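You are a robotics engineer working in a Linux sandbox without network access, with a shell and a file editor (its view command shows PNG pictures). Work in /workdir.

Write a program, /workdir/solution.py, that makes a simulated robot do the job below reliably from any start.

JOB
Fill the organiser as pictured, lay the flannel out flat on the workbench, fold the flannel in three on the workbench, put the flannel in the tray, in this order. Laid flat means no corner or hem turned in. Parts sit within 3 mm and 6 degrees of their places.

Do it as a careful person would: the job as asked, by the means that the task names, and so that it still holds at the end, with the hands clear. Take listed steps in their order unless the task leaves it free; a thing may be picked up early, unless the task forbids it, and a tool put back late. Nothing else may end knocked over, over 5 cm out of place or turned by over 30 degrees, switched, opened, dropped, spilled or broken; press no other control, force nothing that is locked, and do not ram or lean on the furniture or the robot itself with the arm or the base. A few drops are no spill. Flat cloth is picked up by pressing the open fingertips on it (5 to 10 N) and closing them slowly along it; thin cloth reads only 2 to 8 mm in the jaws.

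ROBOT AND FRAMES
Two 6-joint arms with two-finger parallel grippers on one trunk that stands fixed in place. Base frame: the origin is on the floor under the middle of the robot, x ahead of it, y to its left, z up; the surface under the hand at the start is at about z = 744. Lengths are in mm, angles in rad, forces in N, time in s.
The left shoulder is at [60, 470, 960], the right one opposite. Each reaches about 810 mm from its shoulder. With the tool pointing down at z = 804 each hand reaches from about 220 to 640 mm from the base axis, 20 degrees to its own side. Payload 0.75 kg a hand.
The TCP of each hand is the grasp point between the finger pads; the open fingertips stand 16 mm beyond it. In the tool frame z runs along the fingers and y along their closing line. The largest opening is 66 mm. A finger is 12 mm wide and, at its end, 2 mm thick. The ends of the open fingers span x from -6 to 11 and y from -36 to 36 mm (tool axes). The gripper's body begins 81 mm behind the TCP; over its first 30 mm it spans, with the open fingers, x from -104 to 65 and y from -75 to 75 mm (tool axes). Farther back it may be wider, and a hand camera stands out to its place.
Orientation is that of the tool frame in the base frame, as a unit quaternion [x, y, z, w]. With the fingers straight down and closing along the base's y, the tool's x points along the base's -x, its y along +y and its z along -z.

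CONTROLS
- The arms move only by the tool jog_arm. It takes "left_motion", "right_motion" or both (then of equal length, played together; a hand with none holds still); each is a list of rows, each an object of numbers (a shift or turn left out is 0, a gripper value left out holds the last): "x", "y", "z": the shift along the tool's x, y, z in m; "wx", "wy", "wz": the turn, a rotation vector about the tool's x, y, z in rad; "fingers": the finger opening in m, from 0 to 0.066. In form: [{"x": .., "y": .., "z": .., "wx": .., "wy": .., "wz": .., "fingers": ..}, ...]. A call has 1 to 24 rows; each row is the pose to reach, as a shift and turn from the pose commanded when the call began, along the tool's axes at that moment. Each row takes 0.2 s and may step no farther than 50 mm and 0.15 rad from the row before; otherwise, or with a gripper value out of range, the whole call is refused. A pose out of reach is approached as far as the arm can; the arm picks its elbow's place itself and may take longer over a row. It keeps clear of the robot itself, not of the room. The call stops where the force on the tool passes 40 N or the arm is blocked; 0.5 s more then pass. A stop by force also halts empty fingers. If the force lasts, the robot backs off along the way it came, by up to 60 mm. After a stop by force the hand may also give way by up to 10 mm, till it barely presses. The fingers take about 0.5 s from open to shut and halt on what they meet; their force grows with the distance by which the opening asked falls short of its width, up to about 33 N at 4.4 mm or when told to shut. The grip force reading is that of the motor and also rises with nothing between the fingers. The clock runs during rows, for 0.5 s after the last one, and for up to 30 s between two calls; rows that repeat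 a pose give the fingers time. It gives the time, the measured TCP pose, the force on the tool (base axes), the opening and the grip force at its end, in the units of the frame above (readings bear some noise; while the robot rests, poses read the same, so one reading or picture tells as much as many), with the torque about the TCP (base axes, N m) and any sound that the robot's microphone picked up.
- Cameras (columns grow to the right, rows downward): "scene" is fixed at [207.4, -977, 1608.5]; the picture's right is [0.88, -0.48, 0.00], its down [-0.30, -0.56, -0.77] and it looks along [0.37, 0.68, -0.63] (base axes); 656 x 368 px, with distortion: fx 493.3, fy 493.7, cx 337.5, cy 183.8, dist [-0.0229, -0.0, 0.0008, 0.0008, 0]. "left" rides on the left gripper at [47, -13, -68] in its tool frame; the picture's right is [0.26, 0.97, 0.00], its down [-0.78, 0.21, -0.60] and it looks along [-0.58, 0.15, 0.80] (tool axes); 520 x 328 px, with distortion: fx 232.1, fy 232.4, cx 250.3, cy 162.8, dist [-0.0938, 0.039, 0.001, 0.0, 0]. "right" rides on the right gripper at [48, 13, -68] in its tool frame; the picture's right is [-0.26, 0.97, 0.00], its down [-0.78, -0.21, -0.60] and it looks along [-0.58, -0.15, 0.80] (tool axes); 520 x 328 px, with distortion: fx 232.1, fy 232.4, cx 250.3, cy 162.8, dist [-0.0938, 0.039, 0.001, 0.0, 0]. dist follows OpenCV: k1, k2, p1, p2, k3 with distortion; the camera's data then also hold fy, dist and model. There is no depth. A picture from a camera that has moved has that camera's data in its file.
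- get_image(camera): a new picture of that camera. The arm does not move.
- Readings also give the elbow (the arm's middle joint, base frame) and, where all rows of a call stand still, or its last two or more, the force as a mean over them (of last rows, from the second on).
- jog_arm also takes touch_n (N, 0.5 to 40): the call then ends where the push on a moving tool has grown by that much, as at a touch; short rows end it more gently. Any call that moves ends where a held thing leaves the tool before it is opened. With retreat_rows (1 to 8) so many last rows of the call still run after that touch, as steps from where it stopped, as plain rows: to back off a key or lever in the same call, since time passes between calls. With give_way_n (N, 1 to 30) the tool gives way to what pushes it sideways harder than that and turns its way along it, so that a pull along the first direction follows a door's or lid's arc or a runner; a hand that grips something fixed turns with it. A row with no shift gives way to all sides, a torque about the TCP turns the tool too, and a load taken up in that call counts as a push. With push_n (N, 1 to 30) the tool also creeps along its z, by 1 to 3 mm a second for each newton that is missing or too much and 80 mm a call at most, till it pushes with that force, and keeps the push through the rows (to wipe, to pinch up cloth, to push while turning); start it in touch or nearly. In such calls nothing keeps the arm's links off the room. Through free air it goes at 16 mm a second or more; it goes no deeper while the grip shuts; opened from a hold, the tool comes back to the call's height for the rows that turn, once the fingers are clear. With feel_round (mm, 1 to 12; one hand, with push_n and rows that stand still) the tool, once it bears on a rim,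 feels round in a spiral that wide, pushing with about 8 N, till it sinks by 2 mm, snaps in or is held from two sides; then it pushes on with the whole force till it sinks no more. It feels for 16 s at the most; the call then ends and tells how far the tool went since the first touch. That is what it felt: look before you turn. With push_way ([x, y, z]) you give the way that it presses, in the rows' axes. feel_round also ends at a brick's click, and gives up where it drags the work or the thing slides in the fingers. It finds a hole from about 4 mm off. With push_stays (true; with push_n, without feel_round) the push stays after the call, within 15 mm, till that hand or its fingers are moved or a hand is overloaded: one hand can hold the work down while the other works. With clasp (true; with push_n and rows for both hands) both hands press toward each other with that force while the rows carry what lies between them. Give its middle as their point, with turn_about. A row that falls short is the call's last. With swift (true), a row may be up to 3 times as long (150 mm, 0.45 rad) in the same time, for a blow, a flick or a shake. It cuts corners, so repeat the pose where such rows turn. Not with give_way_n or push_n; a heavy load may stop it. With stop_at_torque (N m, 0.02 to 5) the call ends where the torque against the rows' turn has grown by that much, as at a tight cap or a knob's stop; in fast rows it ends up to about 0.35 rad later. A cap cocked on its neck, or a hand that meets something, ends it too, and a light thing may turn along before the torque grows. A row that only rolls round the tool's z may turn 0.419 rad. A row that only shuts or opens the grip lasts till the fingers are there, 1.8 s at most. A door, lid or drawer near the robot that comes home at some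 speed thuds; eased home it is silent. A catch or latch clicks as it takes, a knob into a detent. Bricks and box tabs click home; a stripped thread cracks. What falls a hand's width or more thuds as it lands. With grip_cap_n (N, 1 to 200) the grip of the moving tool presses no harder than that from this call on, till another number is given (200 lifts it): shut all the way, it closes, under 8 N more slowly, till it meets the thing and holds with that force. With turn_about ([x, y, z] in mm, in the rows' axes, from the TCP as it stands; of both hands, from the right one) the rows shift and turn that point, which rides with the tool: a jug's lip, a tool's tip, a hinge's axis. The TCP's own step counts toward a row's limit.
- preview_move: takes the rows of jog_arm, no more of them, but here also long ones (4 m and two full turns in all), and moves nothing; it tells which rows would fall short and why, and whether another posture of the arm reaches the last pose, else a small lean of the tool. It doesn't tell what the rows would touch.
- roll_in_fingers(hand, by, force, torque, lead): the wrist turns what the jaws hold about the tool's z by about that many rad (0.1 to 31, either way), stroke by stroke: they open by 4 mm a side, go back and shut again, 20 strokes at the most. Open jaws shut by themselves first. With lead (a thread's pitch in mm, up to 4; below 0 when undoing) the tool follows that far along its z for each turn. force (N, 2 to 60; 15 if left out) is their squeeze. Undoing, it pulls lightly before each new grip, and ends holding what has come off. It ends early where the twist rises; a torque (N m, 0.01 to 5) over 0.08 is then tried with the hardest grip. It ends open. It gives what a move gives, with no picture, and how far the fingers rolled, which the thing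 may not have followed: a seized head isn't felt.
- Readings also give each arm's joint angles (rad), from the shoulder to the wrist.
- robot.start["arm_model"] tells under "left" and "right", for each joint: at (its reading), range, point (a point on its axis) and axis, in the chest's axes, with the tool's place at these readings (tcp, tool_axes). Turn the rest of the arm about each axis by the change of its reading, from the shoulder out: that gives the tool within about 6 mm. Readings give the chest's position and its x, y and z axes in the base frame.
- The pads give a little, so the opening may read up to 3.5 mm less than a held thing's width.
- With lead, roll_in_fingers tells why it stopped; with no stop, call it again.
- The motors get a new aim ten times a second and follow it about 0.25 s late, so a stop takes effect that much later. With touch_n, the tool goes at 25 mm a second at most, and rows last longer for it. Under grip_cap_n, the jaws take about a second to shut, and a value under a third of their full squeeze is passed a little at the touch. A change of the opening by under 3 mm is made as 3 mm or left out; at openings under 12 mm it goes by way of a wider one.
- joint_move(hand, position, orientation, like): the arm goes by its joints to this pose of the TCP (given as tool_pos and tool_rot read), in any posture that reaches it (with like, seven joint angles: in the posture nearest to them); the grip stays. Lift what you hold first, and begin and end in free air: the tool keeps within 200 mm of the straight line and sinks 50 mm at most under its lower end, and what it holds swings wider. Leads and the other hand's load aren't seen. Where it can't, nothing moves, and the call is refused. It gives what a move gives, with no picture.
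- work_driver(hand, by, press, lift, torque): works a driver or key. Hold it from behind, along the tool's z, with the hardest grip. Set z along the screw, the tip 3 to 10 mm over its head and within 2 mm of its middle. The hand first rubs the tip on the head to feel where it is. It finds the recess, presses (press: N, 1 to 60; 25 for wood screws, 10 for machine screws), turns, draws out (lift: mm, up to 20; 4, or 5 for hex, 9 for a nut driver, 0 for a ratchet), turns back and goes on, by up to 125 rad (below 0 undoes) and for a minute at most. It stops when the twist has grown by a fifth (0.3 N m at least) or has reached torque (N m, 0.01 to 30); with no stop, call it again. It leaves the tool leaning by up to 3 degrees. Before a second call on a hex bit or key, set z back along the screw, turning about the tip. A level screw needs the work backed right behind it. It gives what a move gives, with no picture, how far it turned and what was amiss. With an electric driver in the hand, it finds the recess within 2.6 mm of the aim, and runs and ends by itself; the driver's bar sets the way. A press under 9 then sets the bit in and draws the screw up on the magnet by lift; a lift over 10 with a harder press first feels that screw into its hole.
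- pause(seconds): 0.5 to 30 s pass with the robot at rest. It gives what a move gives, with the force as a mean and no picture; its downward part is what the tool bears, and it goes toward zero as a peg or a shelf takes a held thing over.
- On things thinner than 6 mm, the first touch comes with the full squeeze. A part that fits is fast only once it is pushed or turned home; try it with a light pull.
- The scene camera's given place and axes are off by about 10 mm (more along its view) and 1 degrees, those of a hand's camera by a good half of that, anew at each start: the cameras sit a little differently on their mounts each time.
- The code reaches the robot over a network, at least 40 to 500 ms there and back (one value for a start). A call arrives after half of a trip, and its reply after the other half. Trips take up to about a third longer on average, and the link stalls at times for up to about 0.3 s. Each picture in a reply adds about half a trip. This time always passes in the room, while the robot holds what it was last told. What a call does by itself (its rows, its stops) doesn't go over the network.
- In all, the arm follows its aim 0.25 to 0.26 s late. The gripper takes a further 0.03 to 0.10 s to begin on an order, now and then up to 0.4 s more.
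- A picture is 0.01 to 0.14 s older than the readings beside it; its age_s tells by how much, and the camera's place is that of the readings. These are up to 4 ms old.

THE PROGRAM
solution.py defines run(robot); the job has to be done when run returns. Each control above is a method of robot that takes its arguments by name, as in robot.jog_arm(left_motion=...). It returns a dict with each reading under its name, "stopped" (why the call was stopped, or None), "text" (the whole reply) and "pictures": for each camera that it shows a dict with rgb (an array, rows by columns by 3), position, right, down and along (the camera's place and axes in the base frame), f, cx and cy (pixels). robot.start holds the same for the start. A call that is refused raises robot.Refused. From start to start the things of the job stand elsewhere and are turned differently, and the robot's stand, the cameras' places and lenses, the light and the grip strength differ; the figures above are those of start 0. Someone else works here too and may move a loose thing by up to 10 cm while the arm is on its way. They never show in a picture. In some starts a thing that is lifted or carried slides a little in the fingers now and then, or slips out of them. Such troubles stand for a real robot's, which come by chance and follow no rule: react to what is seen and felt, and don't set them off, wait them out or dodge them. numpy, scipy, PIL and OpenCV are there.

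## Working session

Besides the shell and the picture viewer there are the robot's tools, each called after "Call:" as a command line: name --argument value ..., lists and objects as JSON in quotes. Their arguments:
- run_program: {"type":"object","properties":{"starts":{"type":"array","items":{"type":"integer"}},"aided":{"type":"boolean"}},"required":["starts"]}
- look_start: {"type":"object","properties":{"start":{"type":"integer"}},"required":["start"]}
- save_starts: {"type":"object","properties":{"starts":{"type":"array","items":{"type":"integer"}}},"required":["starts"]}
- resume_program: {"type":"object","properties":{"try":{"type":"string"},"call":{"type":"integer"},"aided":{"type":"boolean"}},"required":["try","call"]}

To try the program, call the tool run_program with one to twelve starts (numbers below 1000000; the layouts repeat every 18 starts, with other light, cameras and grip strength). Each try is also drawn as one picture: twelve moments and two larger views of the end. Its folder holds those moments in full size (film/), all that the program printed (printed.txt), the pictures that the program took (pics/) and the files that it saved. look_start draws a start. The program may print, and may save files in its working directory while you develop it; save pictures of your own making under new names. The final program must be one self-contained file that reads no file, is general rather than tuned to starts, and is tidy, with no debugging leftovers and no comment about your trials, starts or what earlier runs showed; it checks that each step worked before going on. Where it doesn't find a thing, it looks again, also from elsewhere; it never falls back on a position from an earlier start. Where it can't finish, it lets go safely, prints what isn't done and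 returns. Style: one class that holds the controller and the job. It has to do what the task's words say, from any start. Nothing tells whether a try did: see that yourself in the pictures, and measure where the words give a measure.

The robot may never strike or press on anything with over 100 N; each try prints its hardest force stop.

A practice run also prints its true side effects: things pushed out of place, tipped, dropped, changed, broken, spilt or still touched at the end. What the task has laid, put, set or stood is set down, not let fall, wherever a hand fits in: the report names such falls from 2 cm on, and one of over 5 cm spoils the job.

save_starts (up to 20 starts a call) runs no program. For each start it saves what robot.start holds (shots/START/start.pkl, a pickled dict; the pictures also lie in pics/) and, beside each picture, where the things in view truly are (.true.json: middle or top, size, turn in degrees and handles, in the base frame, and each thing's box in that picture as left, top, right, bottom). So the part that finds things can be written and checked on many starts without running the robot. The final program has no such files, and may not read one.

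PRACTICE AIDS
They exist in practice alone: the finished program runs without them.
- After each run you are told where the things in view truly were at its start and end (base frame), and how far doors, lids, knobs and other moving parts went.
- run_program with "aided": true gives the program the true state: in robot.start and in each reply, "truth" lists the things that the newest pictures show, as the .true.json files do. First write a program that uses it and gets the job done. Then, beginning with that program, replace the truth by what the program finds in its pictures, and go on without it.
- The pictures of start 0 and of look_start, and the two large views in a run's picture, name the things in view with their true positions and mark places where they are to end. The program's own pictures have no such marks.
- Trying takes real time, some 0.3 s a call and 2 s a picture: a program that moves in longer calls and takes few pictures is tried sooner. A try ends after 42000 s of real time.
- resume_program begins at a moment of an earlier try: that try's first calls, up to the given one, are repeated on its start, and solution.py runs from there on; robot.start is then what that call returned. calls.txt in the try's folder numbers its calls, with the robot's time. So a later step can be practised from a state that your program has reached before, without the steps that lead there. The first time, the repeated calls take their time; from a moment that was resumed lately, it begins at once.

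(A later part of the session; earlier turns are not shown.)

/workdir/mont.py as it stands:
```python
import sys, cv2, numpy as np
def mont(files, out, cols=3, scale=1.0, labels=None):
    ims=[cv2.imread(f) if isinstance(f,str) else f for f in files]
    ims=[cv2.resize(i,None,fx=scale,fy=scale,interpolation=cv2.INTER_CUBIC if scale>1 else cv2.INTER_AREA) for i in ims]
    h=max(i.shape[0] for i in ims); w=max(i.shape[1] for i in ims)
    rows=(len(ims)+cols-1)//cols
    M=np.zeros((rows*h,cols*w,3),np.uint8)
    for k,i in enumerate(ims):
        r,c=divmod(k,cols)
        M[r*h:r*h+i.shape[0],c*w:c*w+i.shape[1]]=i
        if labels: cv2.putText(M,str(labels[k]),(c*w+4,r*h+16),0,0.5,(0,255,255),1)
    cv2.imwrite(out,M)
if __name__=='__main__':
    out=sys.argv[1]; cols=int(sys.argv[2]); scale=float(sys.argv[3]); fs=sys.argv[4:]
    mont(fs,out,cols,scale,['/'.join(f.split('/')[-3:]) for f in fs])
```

View /workdir/tmp/a.png

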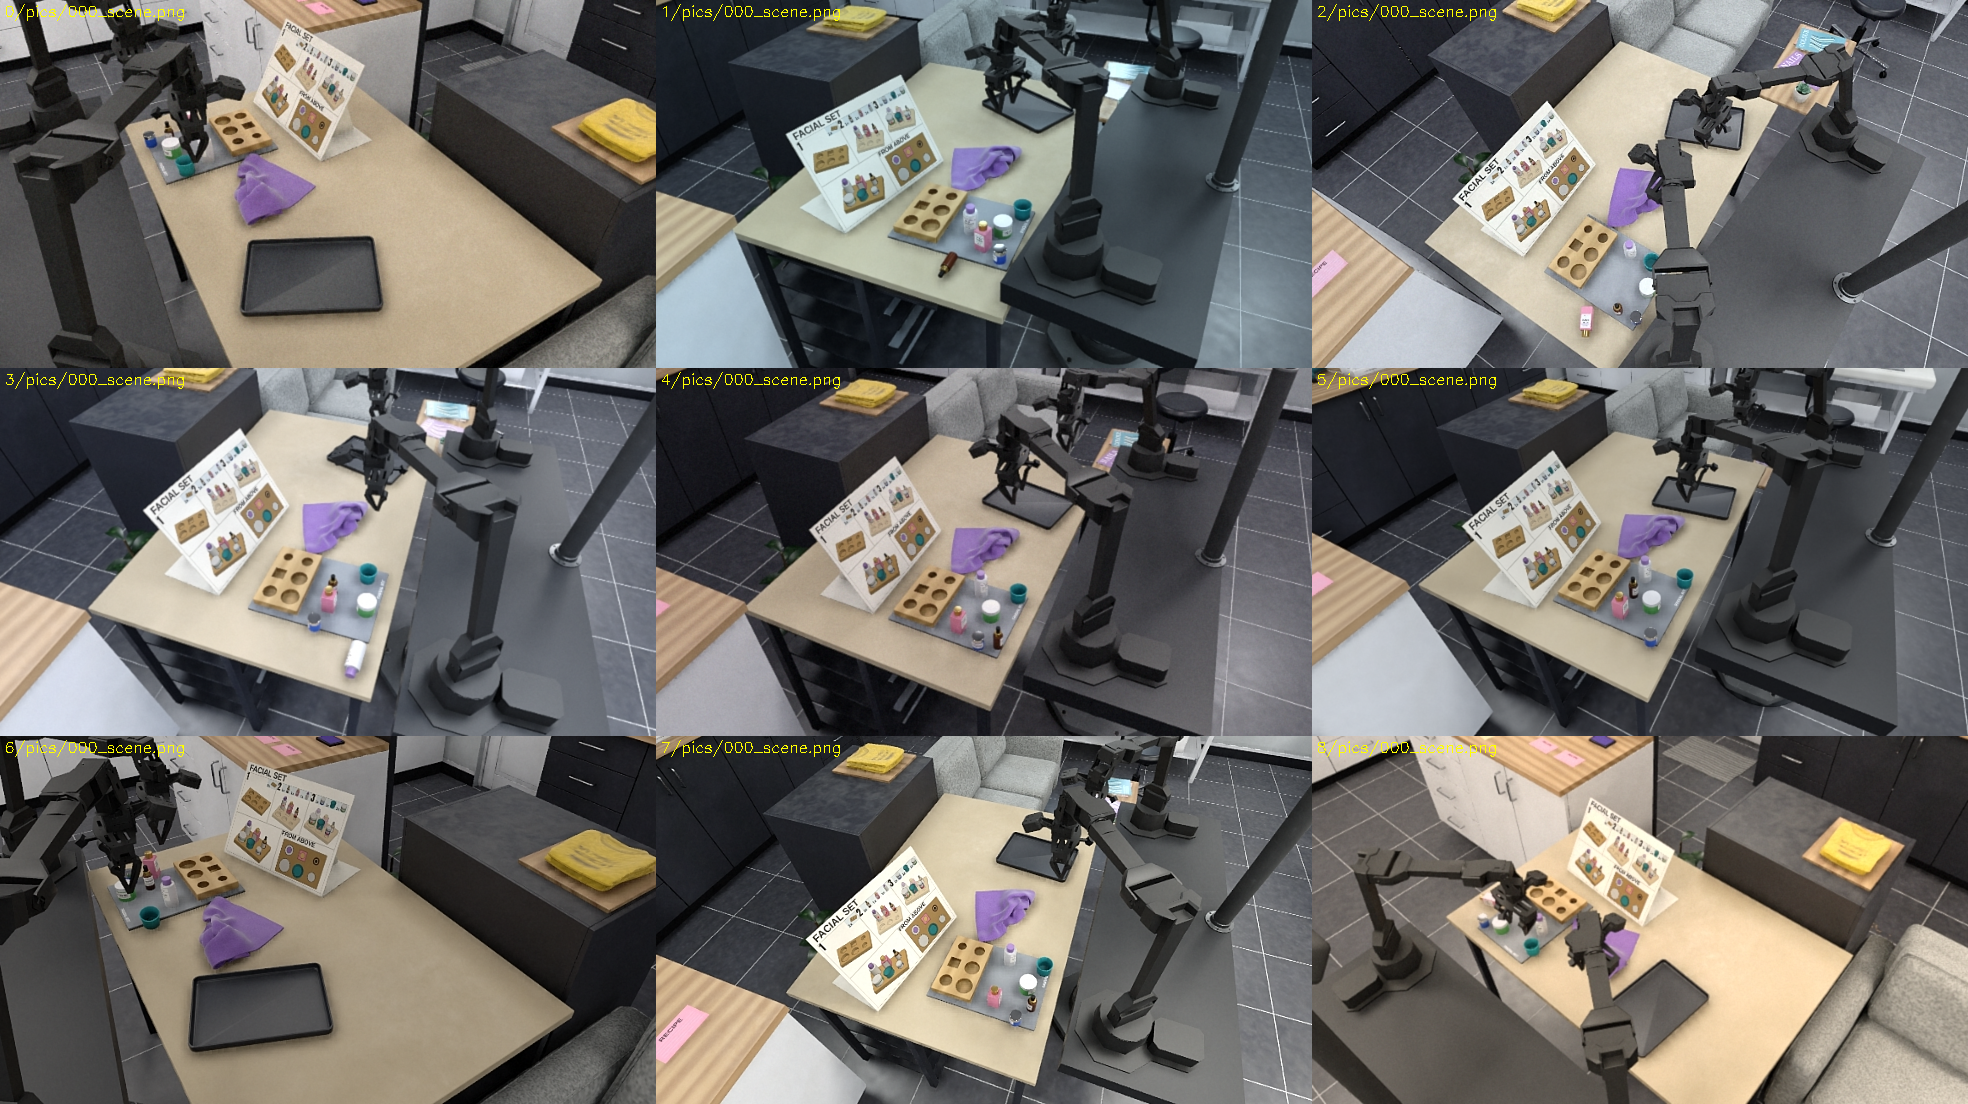

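View /workdir/tmp/b.png

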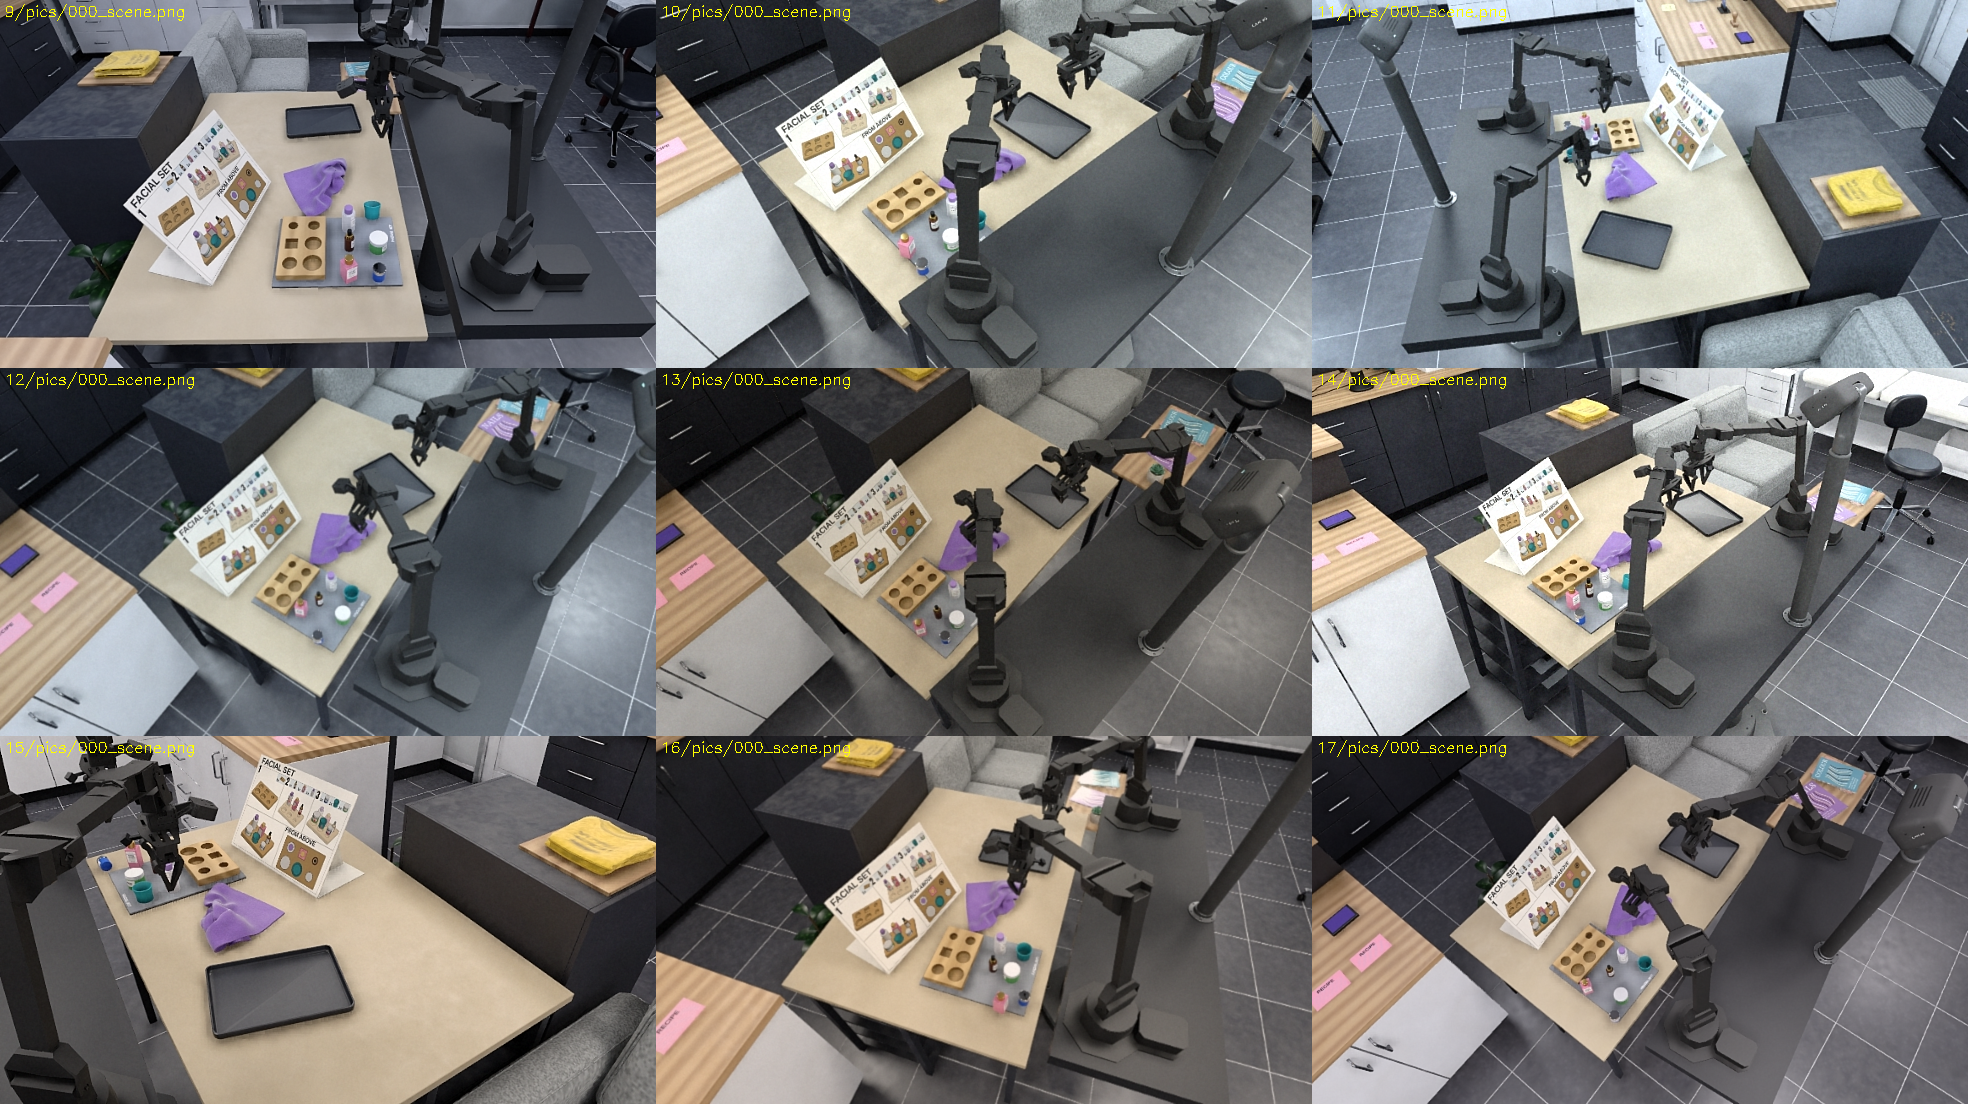

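```bash
cd /workdir; cat > tab.py <<'E'
import json,sys,pickle
def truth(s):
    T={}
    for c in ['scene','left','right']:
        for t in json.load(open(f'shots/{s}/pics/000_{c}.true.json'))['things']:
            T.setdefault(t['name'],t)
    return T
if __name__=='__main__':
  S=[int(a) for a in sys.argv[1:]] or range(18)
  names=set()
  for s in S: names|=set(truth(s))
  for n in sorted(names):
    print('==',n)
    for s in S:
        t=truth(s).get(n)
        if t: print(s,' '.join(f'{k}={v}' for k,v in t.items() if k not in('name','box')).replace('.0',''))
E
python3 tab.py
```

```text
== clay mask pot
0 centre=[323, 291, 775] size=[51, 51, 46] yaw=-88 tilt=0 foot_top_z=[752, 798]
1 centre=[282, 377, 771] size=[51, 51, 46] yaw=-84 tilt=0 foot_top_z=[748, 794]
2 centre=[256, 341, 769] size=[51, 51, 46] yaw=-175 tilt=0 foot_top_z=[746, 792]
3 centre=[300, 287, 777] size=[51, 51, 46] yaw=64 tilt=0 foot_top_z=[754, 800]
4 centre=[345, 393, 767] size=[51, 51, 46] yaw=2 tilt=0 foot_top_z=[744, 790]
5 centre=[350, 478, 764] size=[51, 51, 46] yaw=-38 tilt=0 foot_top_z=[741, 787]
6 centre=[266, 373, 761] size=[51, 51, 46] yaw=-51 tilt=0 foot_top_z=[738, 784]
7 centre=[317, 389, 766] size=[51, 51, 46] yaw=-89 tilt=0 foot_top_z=[743, 789]
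8 centre=[387, 404, 776] size=[51, 51, 46] yaw=-174 tilt=0 foot_top_z=[753, 799]
9 centre=[331, 328, 775] size=[51, 51, 46] yaw=-89 tilt=0 foot_top_z=[752, 798]
10 centre=[272, 366, 764] size=[51, 51, 46] yaw=-88 tilt=0 foot_top_z=[741, 787]
11 centre=[311, 373, 773] size=[51, 51, 46] yaw=-151 tilt=0 foot_top_z=[750, 796]
12 centre=[327, 408, 767] size=[51, 51, 46] yaw=43 tilt=0 foot_top_z=[744, 790]
13 centre=[309, 376, 779] size=[51, 51, 46] yaw=-84 tilt=0 foot_top_z=[756, 802]
14 centre=[347, 302, 777] size=[51, 51, 46] yaw=-91 tilt=0 foot_top_z=[754, 800]
15 centre=[314, 310, 763] size=[51, 51, 46] yaw=-88 tilt=0 foot_top_z=[740, 786]
16 centre=[339, 372, 766] size=[51, 51, 46] yaw=81 tilt=0 foot_top_z=[743, 789]
17 centre=[348, 489, 766] size=[51, 51, 46] yaw=16 tilt=0 foot_top_z=[743, 789]
== cleanser bottle
0 centre=[406, 219, 796] size=[38, 38, 88] yaw=-88 tilt=0 foot_top_z=[752, 840]
1 centre=[362, 408, 792] size=[38, 38, 88] yaw=-180 tilt=0 foot_top_z=[748, 836]
2 centre=[374, 284, 790] size=[38, 38, 88] yaw=-83 tilt=0 foot_top_z=[746, 834]
3 centre=[292, 441, 764] size=[38, 38, 88] yaw=-2 tilt=90 foot_top_z=[743, 786]
4 centre=[408, 319, 788] size=[38, 38, 88] yaw=-91 tilt=0 foot_top_z=[744, 832]
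5 centre=[415, 384, 785] size=[38, 38, 88] yaw=-91 tilt=0 foot_top_z=[741, 829]
6 centre=[375, 282, 782] size=[38, 38, 88] yaw=-83 tilt=0 foot_top_z=[738, 826]
7 centre=[398, 316, 787] size=[38, 38, 88] yaw=-89 tilt=0 foot_top_z=[743, 831]
8 centre=[470, 286, 797] size=[38, 38, 88] yaw=-91 tilt=0 foot_top_z=[753, 841]
9 centre=[412, 254, 796] size=[38, 38, 88] yaw=-89 tilt=0 foot_top_z=[752, 840]
10 centre=[355, 294, 785] size=[38, 38, 88] yaw=-88 tilt=0 foot_top_z=[741, 829]
11 centre=[388, 305, 794] size=[38, 38, 88] yaw=-85 tilt=0 foot_top_z=[750, 838]
12 centre=[422, 325, 788] size=[38, 38, 88] yaw=-92 tilt=0 foot_top_z=[744, 832]
13 centre=[396, 309, 800] size=[38, 38, 88] yaw=-84 tilt=0 foot_top_z=[756, 844]
14 centre=[426, 226, 798] size=[38, 38, 88] yaw=-91 tilt=0 foot_top_z=[754, 842]
15 centre=[396, 237, 784] size=[38, 38, 88] yaw=-88 tilt=0 foot_top_z=[740, 828]
16 centre=[402, 290, 787] size=[38, 38, 88] yaw=-90 tilt=0 foot_top_z=[743, 831]
17 centre=[426, 358, 787] size=[38, 38, 88] yaw=-96 tilt=0 foot_top_z=[743, 831]
== cloth tray
0 top=[488, -311, 748] size=[202, 292] yaw=-115
1 top=[507, -285, 744] size=[202, 292] yaw=-109
3 top=[446, -424, 750] size=[202, 292] yaw=-108
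4 top=[432, -193, 740] size=[202, 292] yaw=-103
5 top=[427, -93, 737] size=[202, 292] yaw=-84
6 top=[472, -188, 734] size=[202, 292] yaw=-106
7 top=[450, -217, 739] size=[202, 292] yaw=-94
8 top=[489, -199, 749] size=[202, 292] yaw=-96
9 top=[508, -341, 748] size=[202, 292] yaw=-82
10 top=[465, -198, 737] size=[202, 292] yaw=-85
11 top=[481, -220, 746] size=[202, 292] yaw=-114
12 top=[453, -218, 740] size=[202, 292] yaw=-115
13 top=[473, -276, 752] size=[202, 292] yaw=-89
14 top=[438, -398, 750] size=[202, 292] yaw=-104
15 top=[481, -264, 736] size=[202, 292] yaw=-105
16 top=[475, -214, 739] size=[202, 292] yaw=-88
17 top=[430, -260, 739] size=[202, 292] yaw=-93
== eye balm pot
0 centre=[275, 372, 773] size=[34, 34, 42] yaw=-168 tilt=0 foot_top_z=[752, 794]
1 centre=[244, 469, 769] size=[34, 34, 42] yaw=108 tilt=0 foot_top_z=[748, 790]
2 centre=[229, 430, 767] size=[34, 34, 42] yaw=50 tilt=0 foot_top_z=[746, 788]
3 centre=[417, 375, 775] size=[34, 34, 42] yaw=80 tilt=0 foot_top_z=[754, 796]
4 centre=[338, 501, 765] size=[34, 34, 42] yaw=-177 tilt=0 foot_top_z=[744, 786]
5 centre=[305, 581, 762] size=[34, 34, 42] yaw=-21 tilt=0 foot_top_z=[741, 783]
6 centre=[288, 444, 759] size=[34, 34, 42] yaw=99 tilt=0 foot_top_z=[738, 780]
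7 centre=[321, 501, 764] size=[34, 34, 42] yaw=107 tilt=0 foot_top_z=[743, 785]
8 centre=[362, 468, 774] size=[34, 34, 42] yaw=-178 tilt=0 foot_top_z=[753, 795]
9 centre=[337, 425, 773] size=[34, 34, 42] yaw=5 tilt=0 foot_top_z=[752, 794]
10 centre=[258, 480, 762] size=[34, 34, 42] yaw=13 tilt=0 foot_top_z=[741, 783]
11 centre=[260, 476, 771] size=[34, 34, 42] yaw=-94 tilt=0 foot_top_z=[750, 792]
12 centre=[357, 514, 765] size=[34, 34, 42] yaw=179 tilt=0 foot_top_z=[744, 786]
13 centre=[289, 445, 777] size=[34, 34, 42] yaw=-34 tilt=0 foot_top_z=[756, 798]
14 centre=[358, 409, 775] size=[34, 34, 42] yaw=141 tilt=0 foot_top_z=[754, 796]
15 centre=[256, 471, 749] size=[34, 34, 42] yaw=-172 tilt=89 foot_top_z=[725, 772]
16 centre=[280, 442, 764] size=[34, 34, 42] yaw=54 tilt=0 foot_top_z=[743, 785]
17 centre=[328, 561, 764] size=[34, 34, 42] yaw=-137 tilt=0 foot_top_z=[743, 785]
== facial kit board
0 centre=[437, 296, 748] size=[240, 340, 8] yaw=-88 tilt=0 foot_top_z=[744, 752]
1 centre=[397, 389, 744] size=[240, 340, 8] yaw=-84 tilt=0 foot_top_z=[740, 748]
2 centre=[399, 362, 742] size=[240, 340, 8] yaw=-83 tilt=0 foot_top_z=[738, 746]
3 centre=[437, 255, 750] size=[240, 340, 8] yaw=-91 tilt=0 foot_top_z=[746, 754]
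4 centre=[444, 393, 740] size=[240, 340, 8] yaw=-91 tilt=0 foot_top_z=[736, 744]
5 centre=[452, 458, 737] size=[240, 340, 8] yaw=-91 tilt=0 foot_top_z=[733, 741]
6 centre=[401, 360, 734] size=[240, 340, 8] yaw=-83 tilt=0 foot_top_z=[730, 738]
7 centre=[432, 391, 739] size=[240, 340, 8] yaw=-89 tilt=0 foot_top_z=[735, 743]
8 centre=[506, 360, 749] size=[240, 340, 8] yaw=-91 tilt=0 foot_top_z=[745, 753]
9 centre=[446, 330, 748] size=[240, 340, 8] yaw=-89 tilt=0 foot_top_z=[744, 752]
10 centre=[387, 370, 737] size=[240, 340, 8] yaw=-88 tilt=0 foot_top_z=[733, 741]
11 centre=[415, 383, 746] size=[240, 340, 8] yaw=-85 tilt=0 foot_top_z=[742, 750]
12 centre=[460, 399, 740] size=[240, 340, 8] yaw=-92 tilt=0 foot_top_z=[736, 744]
13 centre=[423, 388, 752] size=[240, 340, 8] yaw=-84 tilt=0 foot_top_z=[748, 756]
14 centre=[462, 300, 750] size=[240, 340, 8] yaw=-91 tilt=0 foot_top_z=[746, 754]
15 centre=[429, 313, 736] size=[240, 340, 8] yaw=-88 tilt=0 foot_top_z=[732, 740]
16 centre=[437, 365, 739] size=[240, 340, 8] yaw=-90 tilt=0 foot_top_z=[735, 743]
17 centre=[468, 429, 739] size=[240, 340, 8] yaw=-96 tilt=0 foot_top_z=[735, 743]
== facial leaflet
11 centre=[786, 353, 875] size=[420, 193, 265] yaw=-67 tilt=0 foot_top_z=[742, 1007]
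16 centre=[762, 257, 868] size=[420, 193, 265] yaw=-102 tilt=0 foot_top_z=[735, 1001]
== facial organiser
1 centre=[491, 399, 761] size=[208, 128, 26] yaw=-84 tilt=0 foot_top_z=[748, 774]
2 centre=[493, 374, 759] size=[208, 128, 26] yaw=-83 tilt=0 foot_top_z=[746, 772]
3 centre=[532, 253, 767] size=[208, 128, 26] yaw=-91 tilt=0 foot_top_z=[754, 780]
4 centre=[539, 390, 757] size=[208, 128, 26] yaw=-91 tilt=0 foot_top_z=[744, 770]
5 centre=[547, 456, 754] size=[208, 128, 26] yaw=-91 tilt=0 foot_top_z=[741, 767]
6 centre=[495, 372, 751] size=[208, 128, 26] yaw=-83 tilt=0 foot_top_z=[738, 764]
7 centre=[527, 392, 756] size=[208, 128, 26] yaw=-89 tilt=0 foot_top_z=[743, 769]
8 centre=[601, 359, 766] size=[208, 128, 26] yaw=-91 tilt=0 foot_top_z=[753, 779]
9 centre=[541, 331, 765] size=[208, 128, 26] yaw=-89 tilt=0 foot_top_z=[752, 778]
10 centre=[482, 374, 754] size=[208, 128, 26] yaw=-88 tilt=0 foot_top_z=[741, 767]
11 centre=[510, 392, 763] size=[208, 128, 26] yaw=-85 tilt=0 foot_top_z=[750, 776]
12 centre=[555, 396, 757] size=[208, 128, 26] yaw=-92 tilt=0 foot_top_z=[744, 770]
13 centre=[518, 398, 769] size=[208, 128, 26] yaw=-84 tilt=0 foot_top_z=[756, 782]
16 centre=[532, 365, 756] size=[208, 128, 26] yaw=-90 tilt=0 foot_top_z=[743, 769]
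17 centre=[563, 420, 756] size=[208, 128, 26] yaw=-96 tilt=0 foot_top_z=[743, 769]
== flannel
0 centre=[488, 2, 762] corners=[[423, 27, 755], [421, -96, 764], [633, -32, 749], [526, 185, 755]] top_z=801 own_corners=[[511, -90, 747], [502, -19, 747], [526, 185, 755], [633, -32, 749]] lies_open=0.41
1 centre=[467, 99, 757] corners=[[400, 120, 750], [406, -3, 760], [614, 74, 744], [492, 285, 751]] top_z=796 own_corners=[[495, 8, 743], [482, 79, 743], [492, 285, 751], [614, 74, 744]] lies_open=0.41
2 centre=[473, 73, 755] corners=[[406, 94, 748], [414, -29, 758], [621, 51, 742], [496, 259, 749]] top_z=794 own_corners=[[503, -17, 741], [489, 53, 741], [496, 259, 749], [621, 51, 742]] lies_open=0.41
3 centre=[469, -41, 763] corners=[[406, -11, 756], [396, -134, 765], [612, -84, 750], [518, 140, 757]] top_z=802 own_corners=[[486, -135, 749], [482, -63, 748], [518, 140, 757], [612, -84, 750]] lies_open=0.41
4 centre=[476, 96, 754] corners=[[413, 126, 747], [402, 3, 756], [619, 53, 740], [525, 277, 747]] top_z=792 own_corners=[[493, 3, 739], [489, 74, 739], [525, 277, 747], [619, 53, 740]] lies_open=0.41
5 centre=[484, 162, 750] corners=[[421, 191, 743], [411, 68, 752], [627, 119, 737], [533, 343, 744]] top_z=789 own_corners=[[501, 68, 736], [497, 140, 736], [533, 343, 744], [627, 119, 737]] lies_open=0.41
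6 centre=[474, 71, 747] corners=[[407, 92, 740], [415, -32, 749], [622, 49, 734], [497, 257, 741]] top_z=786 own_corners=[[504, -19, 733], [490, 51, 733], [497, 257, 741], [622, 49, 734]] lies_open=0.41
7 centre=[475, 96, 752] corners=[[410, 123, 745], [405, 0, 754], [619, 58, 739], [517, 278, 746]] top_z=791 own_corners=[[495, 3, 738], [488, 74, 738], [517, 278, 746], [619, 58, 739]] lies_open=0.41
8 centre=[541, 64, 762] corners=[[477, 93, 756], [468, -30, 765], [684, 22, 749], [588, 245, 756]] top_z=801 own_corners=[[558, -29, 748], [553, 42, 748], [588, 245, 756], [684, 22, 749]] lies_open=0.41
9 centre=[489, 34, 761] corners=[[425, 62, 754], [419, -61, 763], [633, -3, 748], [531, 217, 755]] top_z=800 own_corners=[[509, -58, 747], [503, 13, 747], [531, 217, 755], [633, -3, 748]] lies_open=0.41
10 centre=[438, 76, 750] corners=[[373, 102, 743], [370, -22, 752], [583, 42, 737], [475, 260, 744]] top_z=789 own_corners=[[460, -16, 736], [452, 55, 736], [475, 260, 744], [583, 42, 737]] lies_open=0.41
11 centre=[482, 92, 759] corners=[[416, 115, 752], [420, -9, 762], [629, 67, 746], [509, 278, 753]] top_z=798 own_corners=[[510, 2, 745], [497, 72, 745], [509, 278, 753], [629, 67, 746]] lies_open=0.41
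12 centre=[489, 102, 753] corners=[[426, 132, 746], [414, 9, 756], [631, 57, 740], [540, 282, 747]] top_z=792 own_corners=[[505, 8, 739], [501, 80, 739], [540, 282, 747], [631, 57, 740]] lies_open=0.41
13 centre=[493, 98, 765] corners=[[426, 119, 758], [432, -4, 768], [640, 73, 752], [518, 283, 759]] top_z=804 own_corners=[[521, 7, 751], [508, 77, 751], [518, 283, 759], [640, 73, 752]] lies_open=0.41
14 centre=[495, 4, 763] corners=[[432, 33, 756], [422, -90, 765], [638, -39, 750], [543, 185, 757]] top_z=802 own_corners=[[512, -90, 749], [508, -18, 749], [543, 185, 757], [638, -39, 750]] lies_open=0.41
15 centre=[477, 19, 749] corners=[[412, 45, 742], [409, -78, 752], [622, -16, 736], [516, 202, 743]] top_z=788 own_corners=[[499, -73, 735], [491, -2, 735], [516, 202, 743], [622, -16, 736]] lies_open=0.41
16 centre=[476, 69, 752] corners=[[412, 97, 745], [404, -26, 755], [619, 29, 739], [520, 251, 746]] top_z=791 own_corners=[[495, -24, 738], [489, 47, 738], [520, 251, 746], [619, 29, 739]] lies_open=0.41
17 centre=[478, 131, 752] corners=[[417, 165, 745], [397, 43, 754], [617, 77, 739], [540, 307, 746]] top_z=791 own_corners=[[487, 36, 738], [489, 108, 737], [540, 307, 746], [617, 77, 739]] lies_open=0.41
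== mask mixing cup
0 centre=[337, 188, 774] size=[52, 51, 42] yaw=34 tilt=0 foot_top_z=[752, 795]
1 centre=[265, 289, 769] size=[52, 51, 42] yaw=-88 tilt=0 foot_top_z=[748, 791]
2 centre=[294, 271, 767] size=[52, 51, 42] yaw=-83 tilt=0 foot_top_z=[746, 788]
3 centre=[321, 180, 775] size=[52, 51, 42] yaw=-91 tilt=0 foot_top_z=[754, 796]
4 centre=[297, 298, 766] size=[52, 51, 42] yaw=-156 tilt=0 foot_top_z=[744, 787]
5 centre=[299, 354, 762] size=[52, 51, 42] yaw=-63 tilt=0 foot_top_z=[741, 783]
6 centre=[307, 215, 756] size=[52, 51, 42] yaw=-172 tilt=17 foot_top_z=[728, 784]
7 centre=[286, 311, 764] size=[52, 51, 42] yaw=-119 tilt=0 foot_top_z=[743, 785]
8 centre=[392, 248, 774] size=[52, 51, 42] yaw=-46 tilt=0 foot_top_z=[753, 796]
9 centre=[339, 200, 771] size=[52, 51, 42] yaw=72 tilt=23 foot_top_z=[739, 803]
10 centre=[276, 266, 762] size=[52, 51, 42] yaw=-30 tilt=0 foot_top_z=[741, 783]
11 centre=[281, 266, 771] size=[52, 51, 42] yaw=-49 tilt=0 foot_top_z=[750, 792]
12 centre=[342, 325, 765] size=[52, 51, 42] yaw=-92 tilt=0 foot_top_z=[744, 787]
13 centre=[319, 245, 775] size=[52, 51, 42] yaw=-16 tilt=18 foot_top_z=[744, 805]
14 centre=[355, 173, 773] size=[52, 51, 42] yaw=73 tilt=22 foot_top_z=[742, 805]
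15 centre=[317, 232, 761] size=[52, 51, 42] yaw=-88 tilt=0 foot_top_z=[740, 782]
16 centre=[322, 287, 764] size=[52, 51, 42] yaw=-90 tilt=0 foot_top_z=[743, 786]
17 centre=[339, 341, 764] size=[52, 51, 42] yaw=140 tilt=0 foot_top_z=[743, 785]
== rose toner flask
0 centre=[407, 470, 761] size=[34, 34, 84] yaw=-13 tilt=90 foot_top_z=[744, 778]
1 centre=[303, 448, 790] size=[34, 34, 84] yaw=-6 tilt=0 foot_top_z=[748, 832]
2 centre=[338, 528, 755] size=[34, 34, 84] yaw=39 tilt=90 foot_top_z=[738, 772]
3 centre=[399, 307, 796] size=[34, 34, 84] yaw=92 tilt=0 foot_top_z=[754, 838]
4 centre=[411, 468, 786] size=[34, 34, 84] yaw=-91 tilt=0 foot_top_z=[744, 828]
5 centre=[419, 534, 783] size=[34, 34, 84] yaw=-91 tilt=0 foot_top_z=[741, 825]
6 centre=[355, 454, 780] size=[34, 34, 84] yaw=-119 tilt=0 foot_top_z=[738, 822]
7 centre=[396, 466, 785] size=[34, 34, 84] yaw=-89 tilt=0 foot_top_z=[743, 827]
8 centre=[450, 542, 762] size=[34, 34, 84] yaw=-70 tilt=90 foot_top_z=[745, 779]
9 centre=[415, 424, 794] size=[34, 34, 84] yaw=-153 tilt=0 foot_top_z=[752, 836]
10 centre=[332, 478, 783] size=[34, 34, 84] yaw=-63 tilt=0 foot_top_z=[741, 825]
11 centre=[343, 482, 792] size=[34, 34, 84] yaw=-44 tilt=0 foot_top_z=[750, 834]
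12 centre=[457, 460, 786] size=[34, 34, 84] yaw=-164 tilt=0 foot_top_z=[744, 828]
13 centre=[372, 486, 798] size=[34, 34, 84] yaw=64 tilt=0 foot_top_z=[756, 840]
14 centre=[428, 376, 796] size=[34, 34, 84] yaw=-91 tilt=0 foot_top_z=[754, 838]
15 centre=[338, 420, 782] size=[34, 34, 84] yaw=147 tilt=0 foot_top_z=[740, 824]
16 centre=[340, 482, 785] size=[34, 34, 84] yaw=-98 tilt=0 foot_top_z=[743, 827]
17 centre=[471, 525, 785] size=[34, 34, 84] yaw=52 tilt=0 foot_top_z=[743, 827]
== serum dropper bottle
0 centre=[331, 353, 791] size=[27, 27, 78] yaw=-50 tilt=0 foot_top_z=[752, 830]
1 centre=[351, 550, 753] size=[27, 27, 78] yaw=-175 tilt=90 foot_top_z=[738, 769]
2 centre=[285, 444, 785] size=[27, 27, 78] yaw=-179 tilt=0 foot_top_z=[746, 824]
3 centre=[402, 256, 793] size=[27, 27, 78] yaw=-91 tilt=0 foot_top_z=[754, 832]
4 centre=[288, 482, 783] size=[27, 27, 78] yaw=-61 tilt=0 foot_top_z=[744, 822]
5 centre=[417, 459, 780] size=[27, 27, 78] yaw=-91 tilt=0 foot_top_z=[741, 819]
6 centre=[334, 392, 777] size=[27, 27, 78] yaw=1 tilt=0 foot_top_z=[738, 816]
7 centre=[289, 447, 782] size=[27, 27, 78] yaw=126 tilt=0 foot_top_z=[743, 821]
9 centre=[411, 329, 791] size=[27, 27, 78] yaw=-89 tilt=0 foot_top_z=[752, 830]
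10 centre=[352, 369, 780] size=[27, 27, 78] yaw=-88 tilt=0 foot_top_z=[741, 819]
11 centre=[393, 402, 789] size=[27, 27, 78] yaw=-63 tilt=0 foot_top_z=[750, 828]
12 centre=[425, 400, 783] size=[27, 27, 78] yaw=-92 tilt=0 foot_top_z=[744, 822]
13 centre=[374, 406, 795] size=[27, 27, 78] yaw=36 tilt=0 foot_top_z=[756, 834]
14 centre=[427, 301, 793] size=[27, 27, 78] yaw=-91 tilt=0 foot_top_z=[754, 832]
15 centre=[384, 355, 779] size=[27, 27, 78] yaw=-163 tilt=0 foot_top_z=[740, 818]
16 centre=[402, 365, 782] size=[27, 27, 78] yaw=-90 tilt=0 foot_top_z=[743, 821]
17 centre=[433, 432, 782] size=[27, 27, 78] yaw=-96 tilt=0 foot_top_z=[743, 821]
== tray
0 centre=[488, -311, 754] size=[210, 300, 20] yaw=-115 tilt=0 foot_top_z=[744, 764]
1 centre=[507, -285, 750] size=[210, 300, 20] yaw=-109 tilt=0 foot_top_z=[740, 760]
2 centre=[486, -319, 748] size=[210, 300, 20] yaw=-64 tilt=0 foot_top_z=[738, 758]
3 centre=[446, -424, 756] size=[210, 300, 20] yaw=-108 tilt=0 foot_top_z=[746, 766]
4 centre=[432, -193, 746] size=[210, 300, 20] yaw=-103 tilt=0 foot_top_z=[736, 756]
5 centre=[427, -93, 743] size=[210, 300, 20] yaw=-84 tilt=0 foot_top_z=[733, 753]
6 centre=[472, -188, 740] size=[210, 300, 20] yaw=-106 tilt=0 foot_top_z=[730, 750]
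7 centre=[450, -217, 745] size=[210, 300, 20] yaw=-94 tilt=0 foot_top_z=[735, 755]
8 centre=[489, -199, 755] size=[210, 300, 20] yaw=-96 tilt=0 foot_top_z=[745, 765]
10 centre=[465, -198, 743] size=[210, 300, 20] yaw=-85 tilt=0 foot_top_z=[733, 753]
11 centre=[481, -220, 752] size=[210, 300, 20] yaw=-114 tilt=0 foot_top_z=[742, 762]
12 centre=[453, -218, 746] size=[210, 300, 20] yaw=-115 tilt=0 foot_top_z=[736, 756]
13 centre=[473, -276, 758] size=[210, 300, 20] yaw=-89 tilt=0 foot_top_z=[748, 768]
14 centre=[438, -398, 756] size=[210, 300, 20] yaw=-104 tilt=0 foot_top_z=[746, 766]
15 centre=[481, -264, 742] size=[210, 300, 20] yaw=-105 tilt=0 foot_top_z=[732, 752]
16 centre=[475, -214, 745] size=[210, 300, 20] yaw=-88 tilt=0 foot_top_z=[735, 755]
17 centre=[430, -260, 745] size=[210, 300, 20] yaw=-93 tilt=0 foot_top_z=[735, 755]
== workbench
0 top=[641, -41, 744] size=[1190, 790] yaw=-88
1 top=[622, 66, 740] size=[1190, 790] yaw=-84
2 top=[630, 43, 738] size=[1190, 790] yaw=-83
3 top=[619, -94, 746] size=[1190, 790] yaw=-91
4 top=[626, 43, 736] size=[1190, 790] yaw=-91
5 top=[634, 109, 733] size=[1190, 790] yaw=-91
6 top=[631, 40, 730] size=[1190, 790] yaw=-83
7 top=[627, 49, 735] size=[1190, 790] yaw=-89
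8 top=[691, 13, 745] size=[1190, 790] yaw=-91
9 top=[641, -12, 744] size=[1190, 790] yaw=-89
10 top=[591, 33, 733] size=[1190, 790] yaw=-88
11 top=[637, 58, 742] size=[1190, 790] yaw=-85
12 top=[638, 48, 736] size=[1190, 790] yaw=-92
13 top=[649, 65, 748] size=[1190, 790] yaw=-84
14 top=[646, -48, 746] size=[1190, 790] yaw=-91
15 top=[630, -25, 732] size=[1190, 790] yaw=-88
16 top=[627, 20, 735] size=[1190, 790] yaw=-90
17 top=[623, 67, 735] size=[1190, 790] yaw=-96
```

```bash
cd /workdir; python3 mont.py tmp/a.png 3 1.25 shots/{0,1,2,3,4,5,6,7,8,9,10,11}/pics/000_left.png
```

```text
(no output)
```

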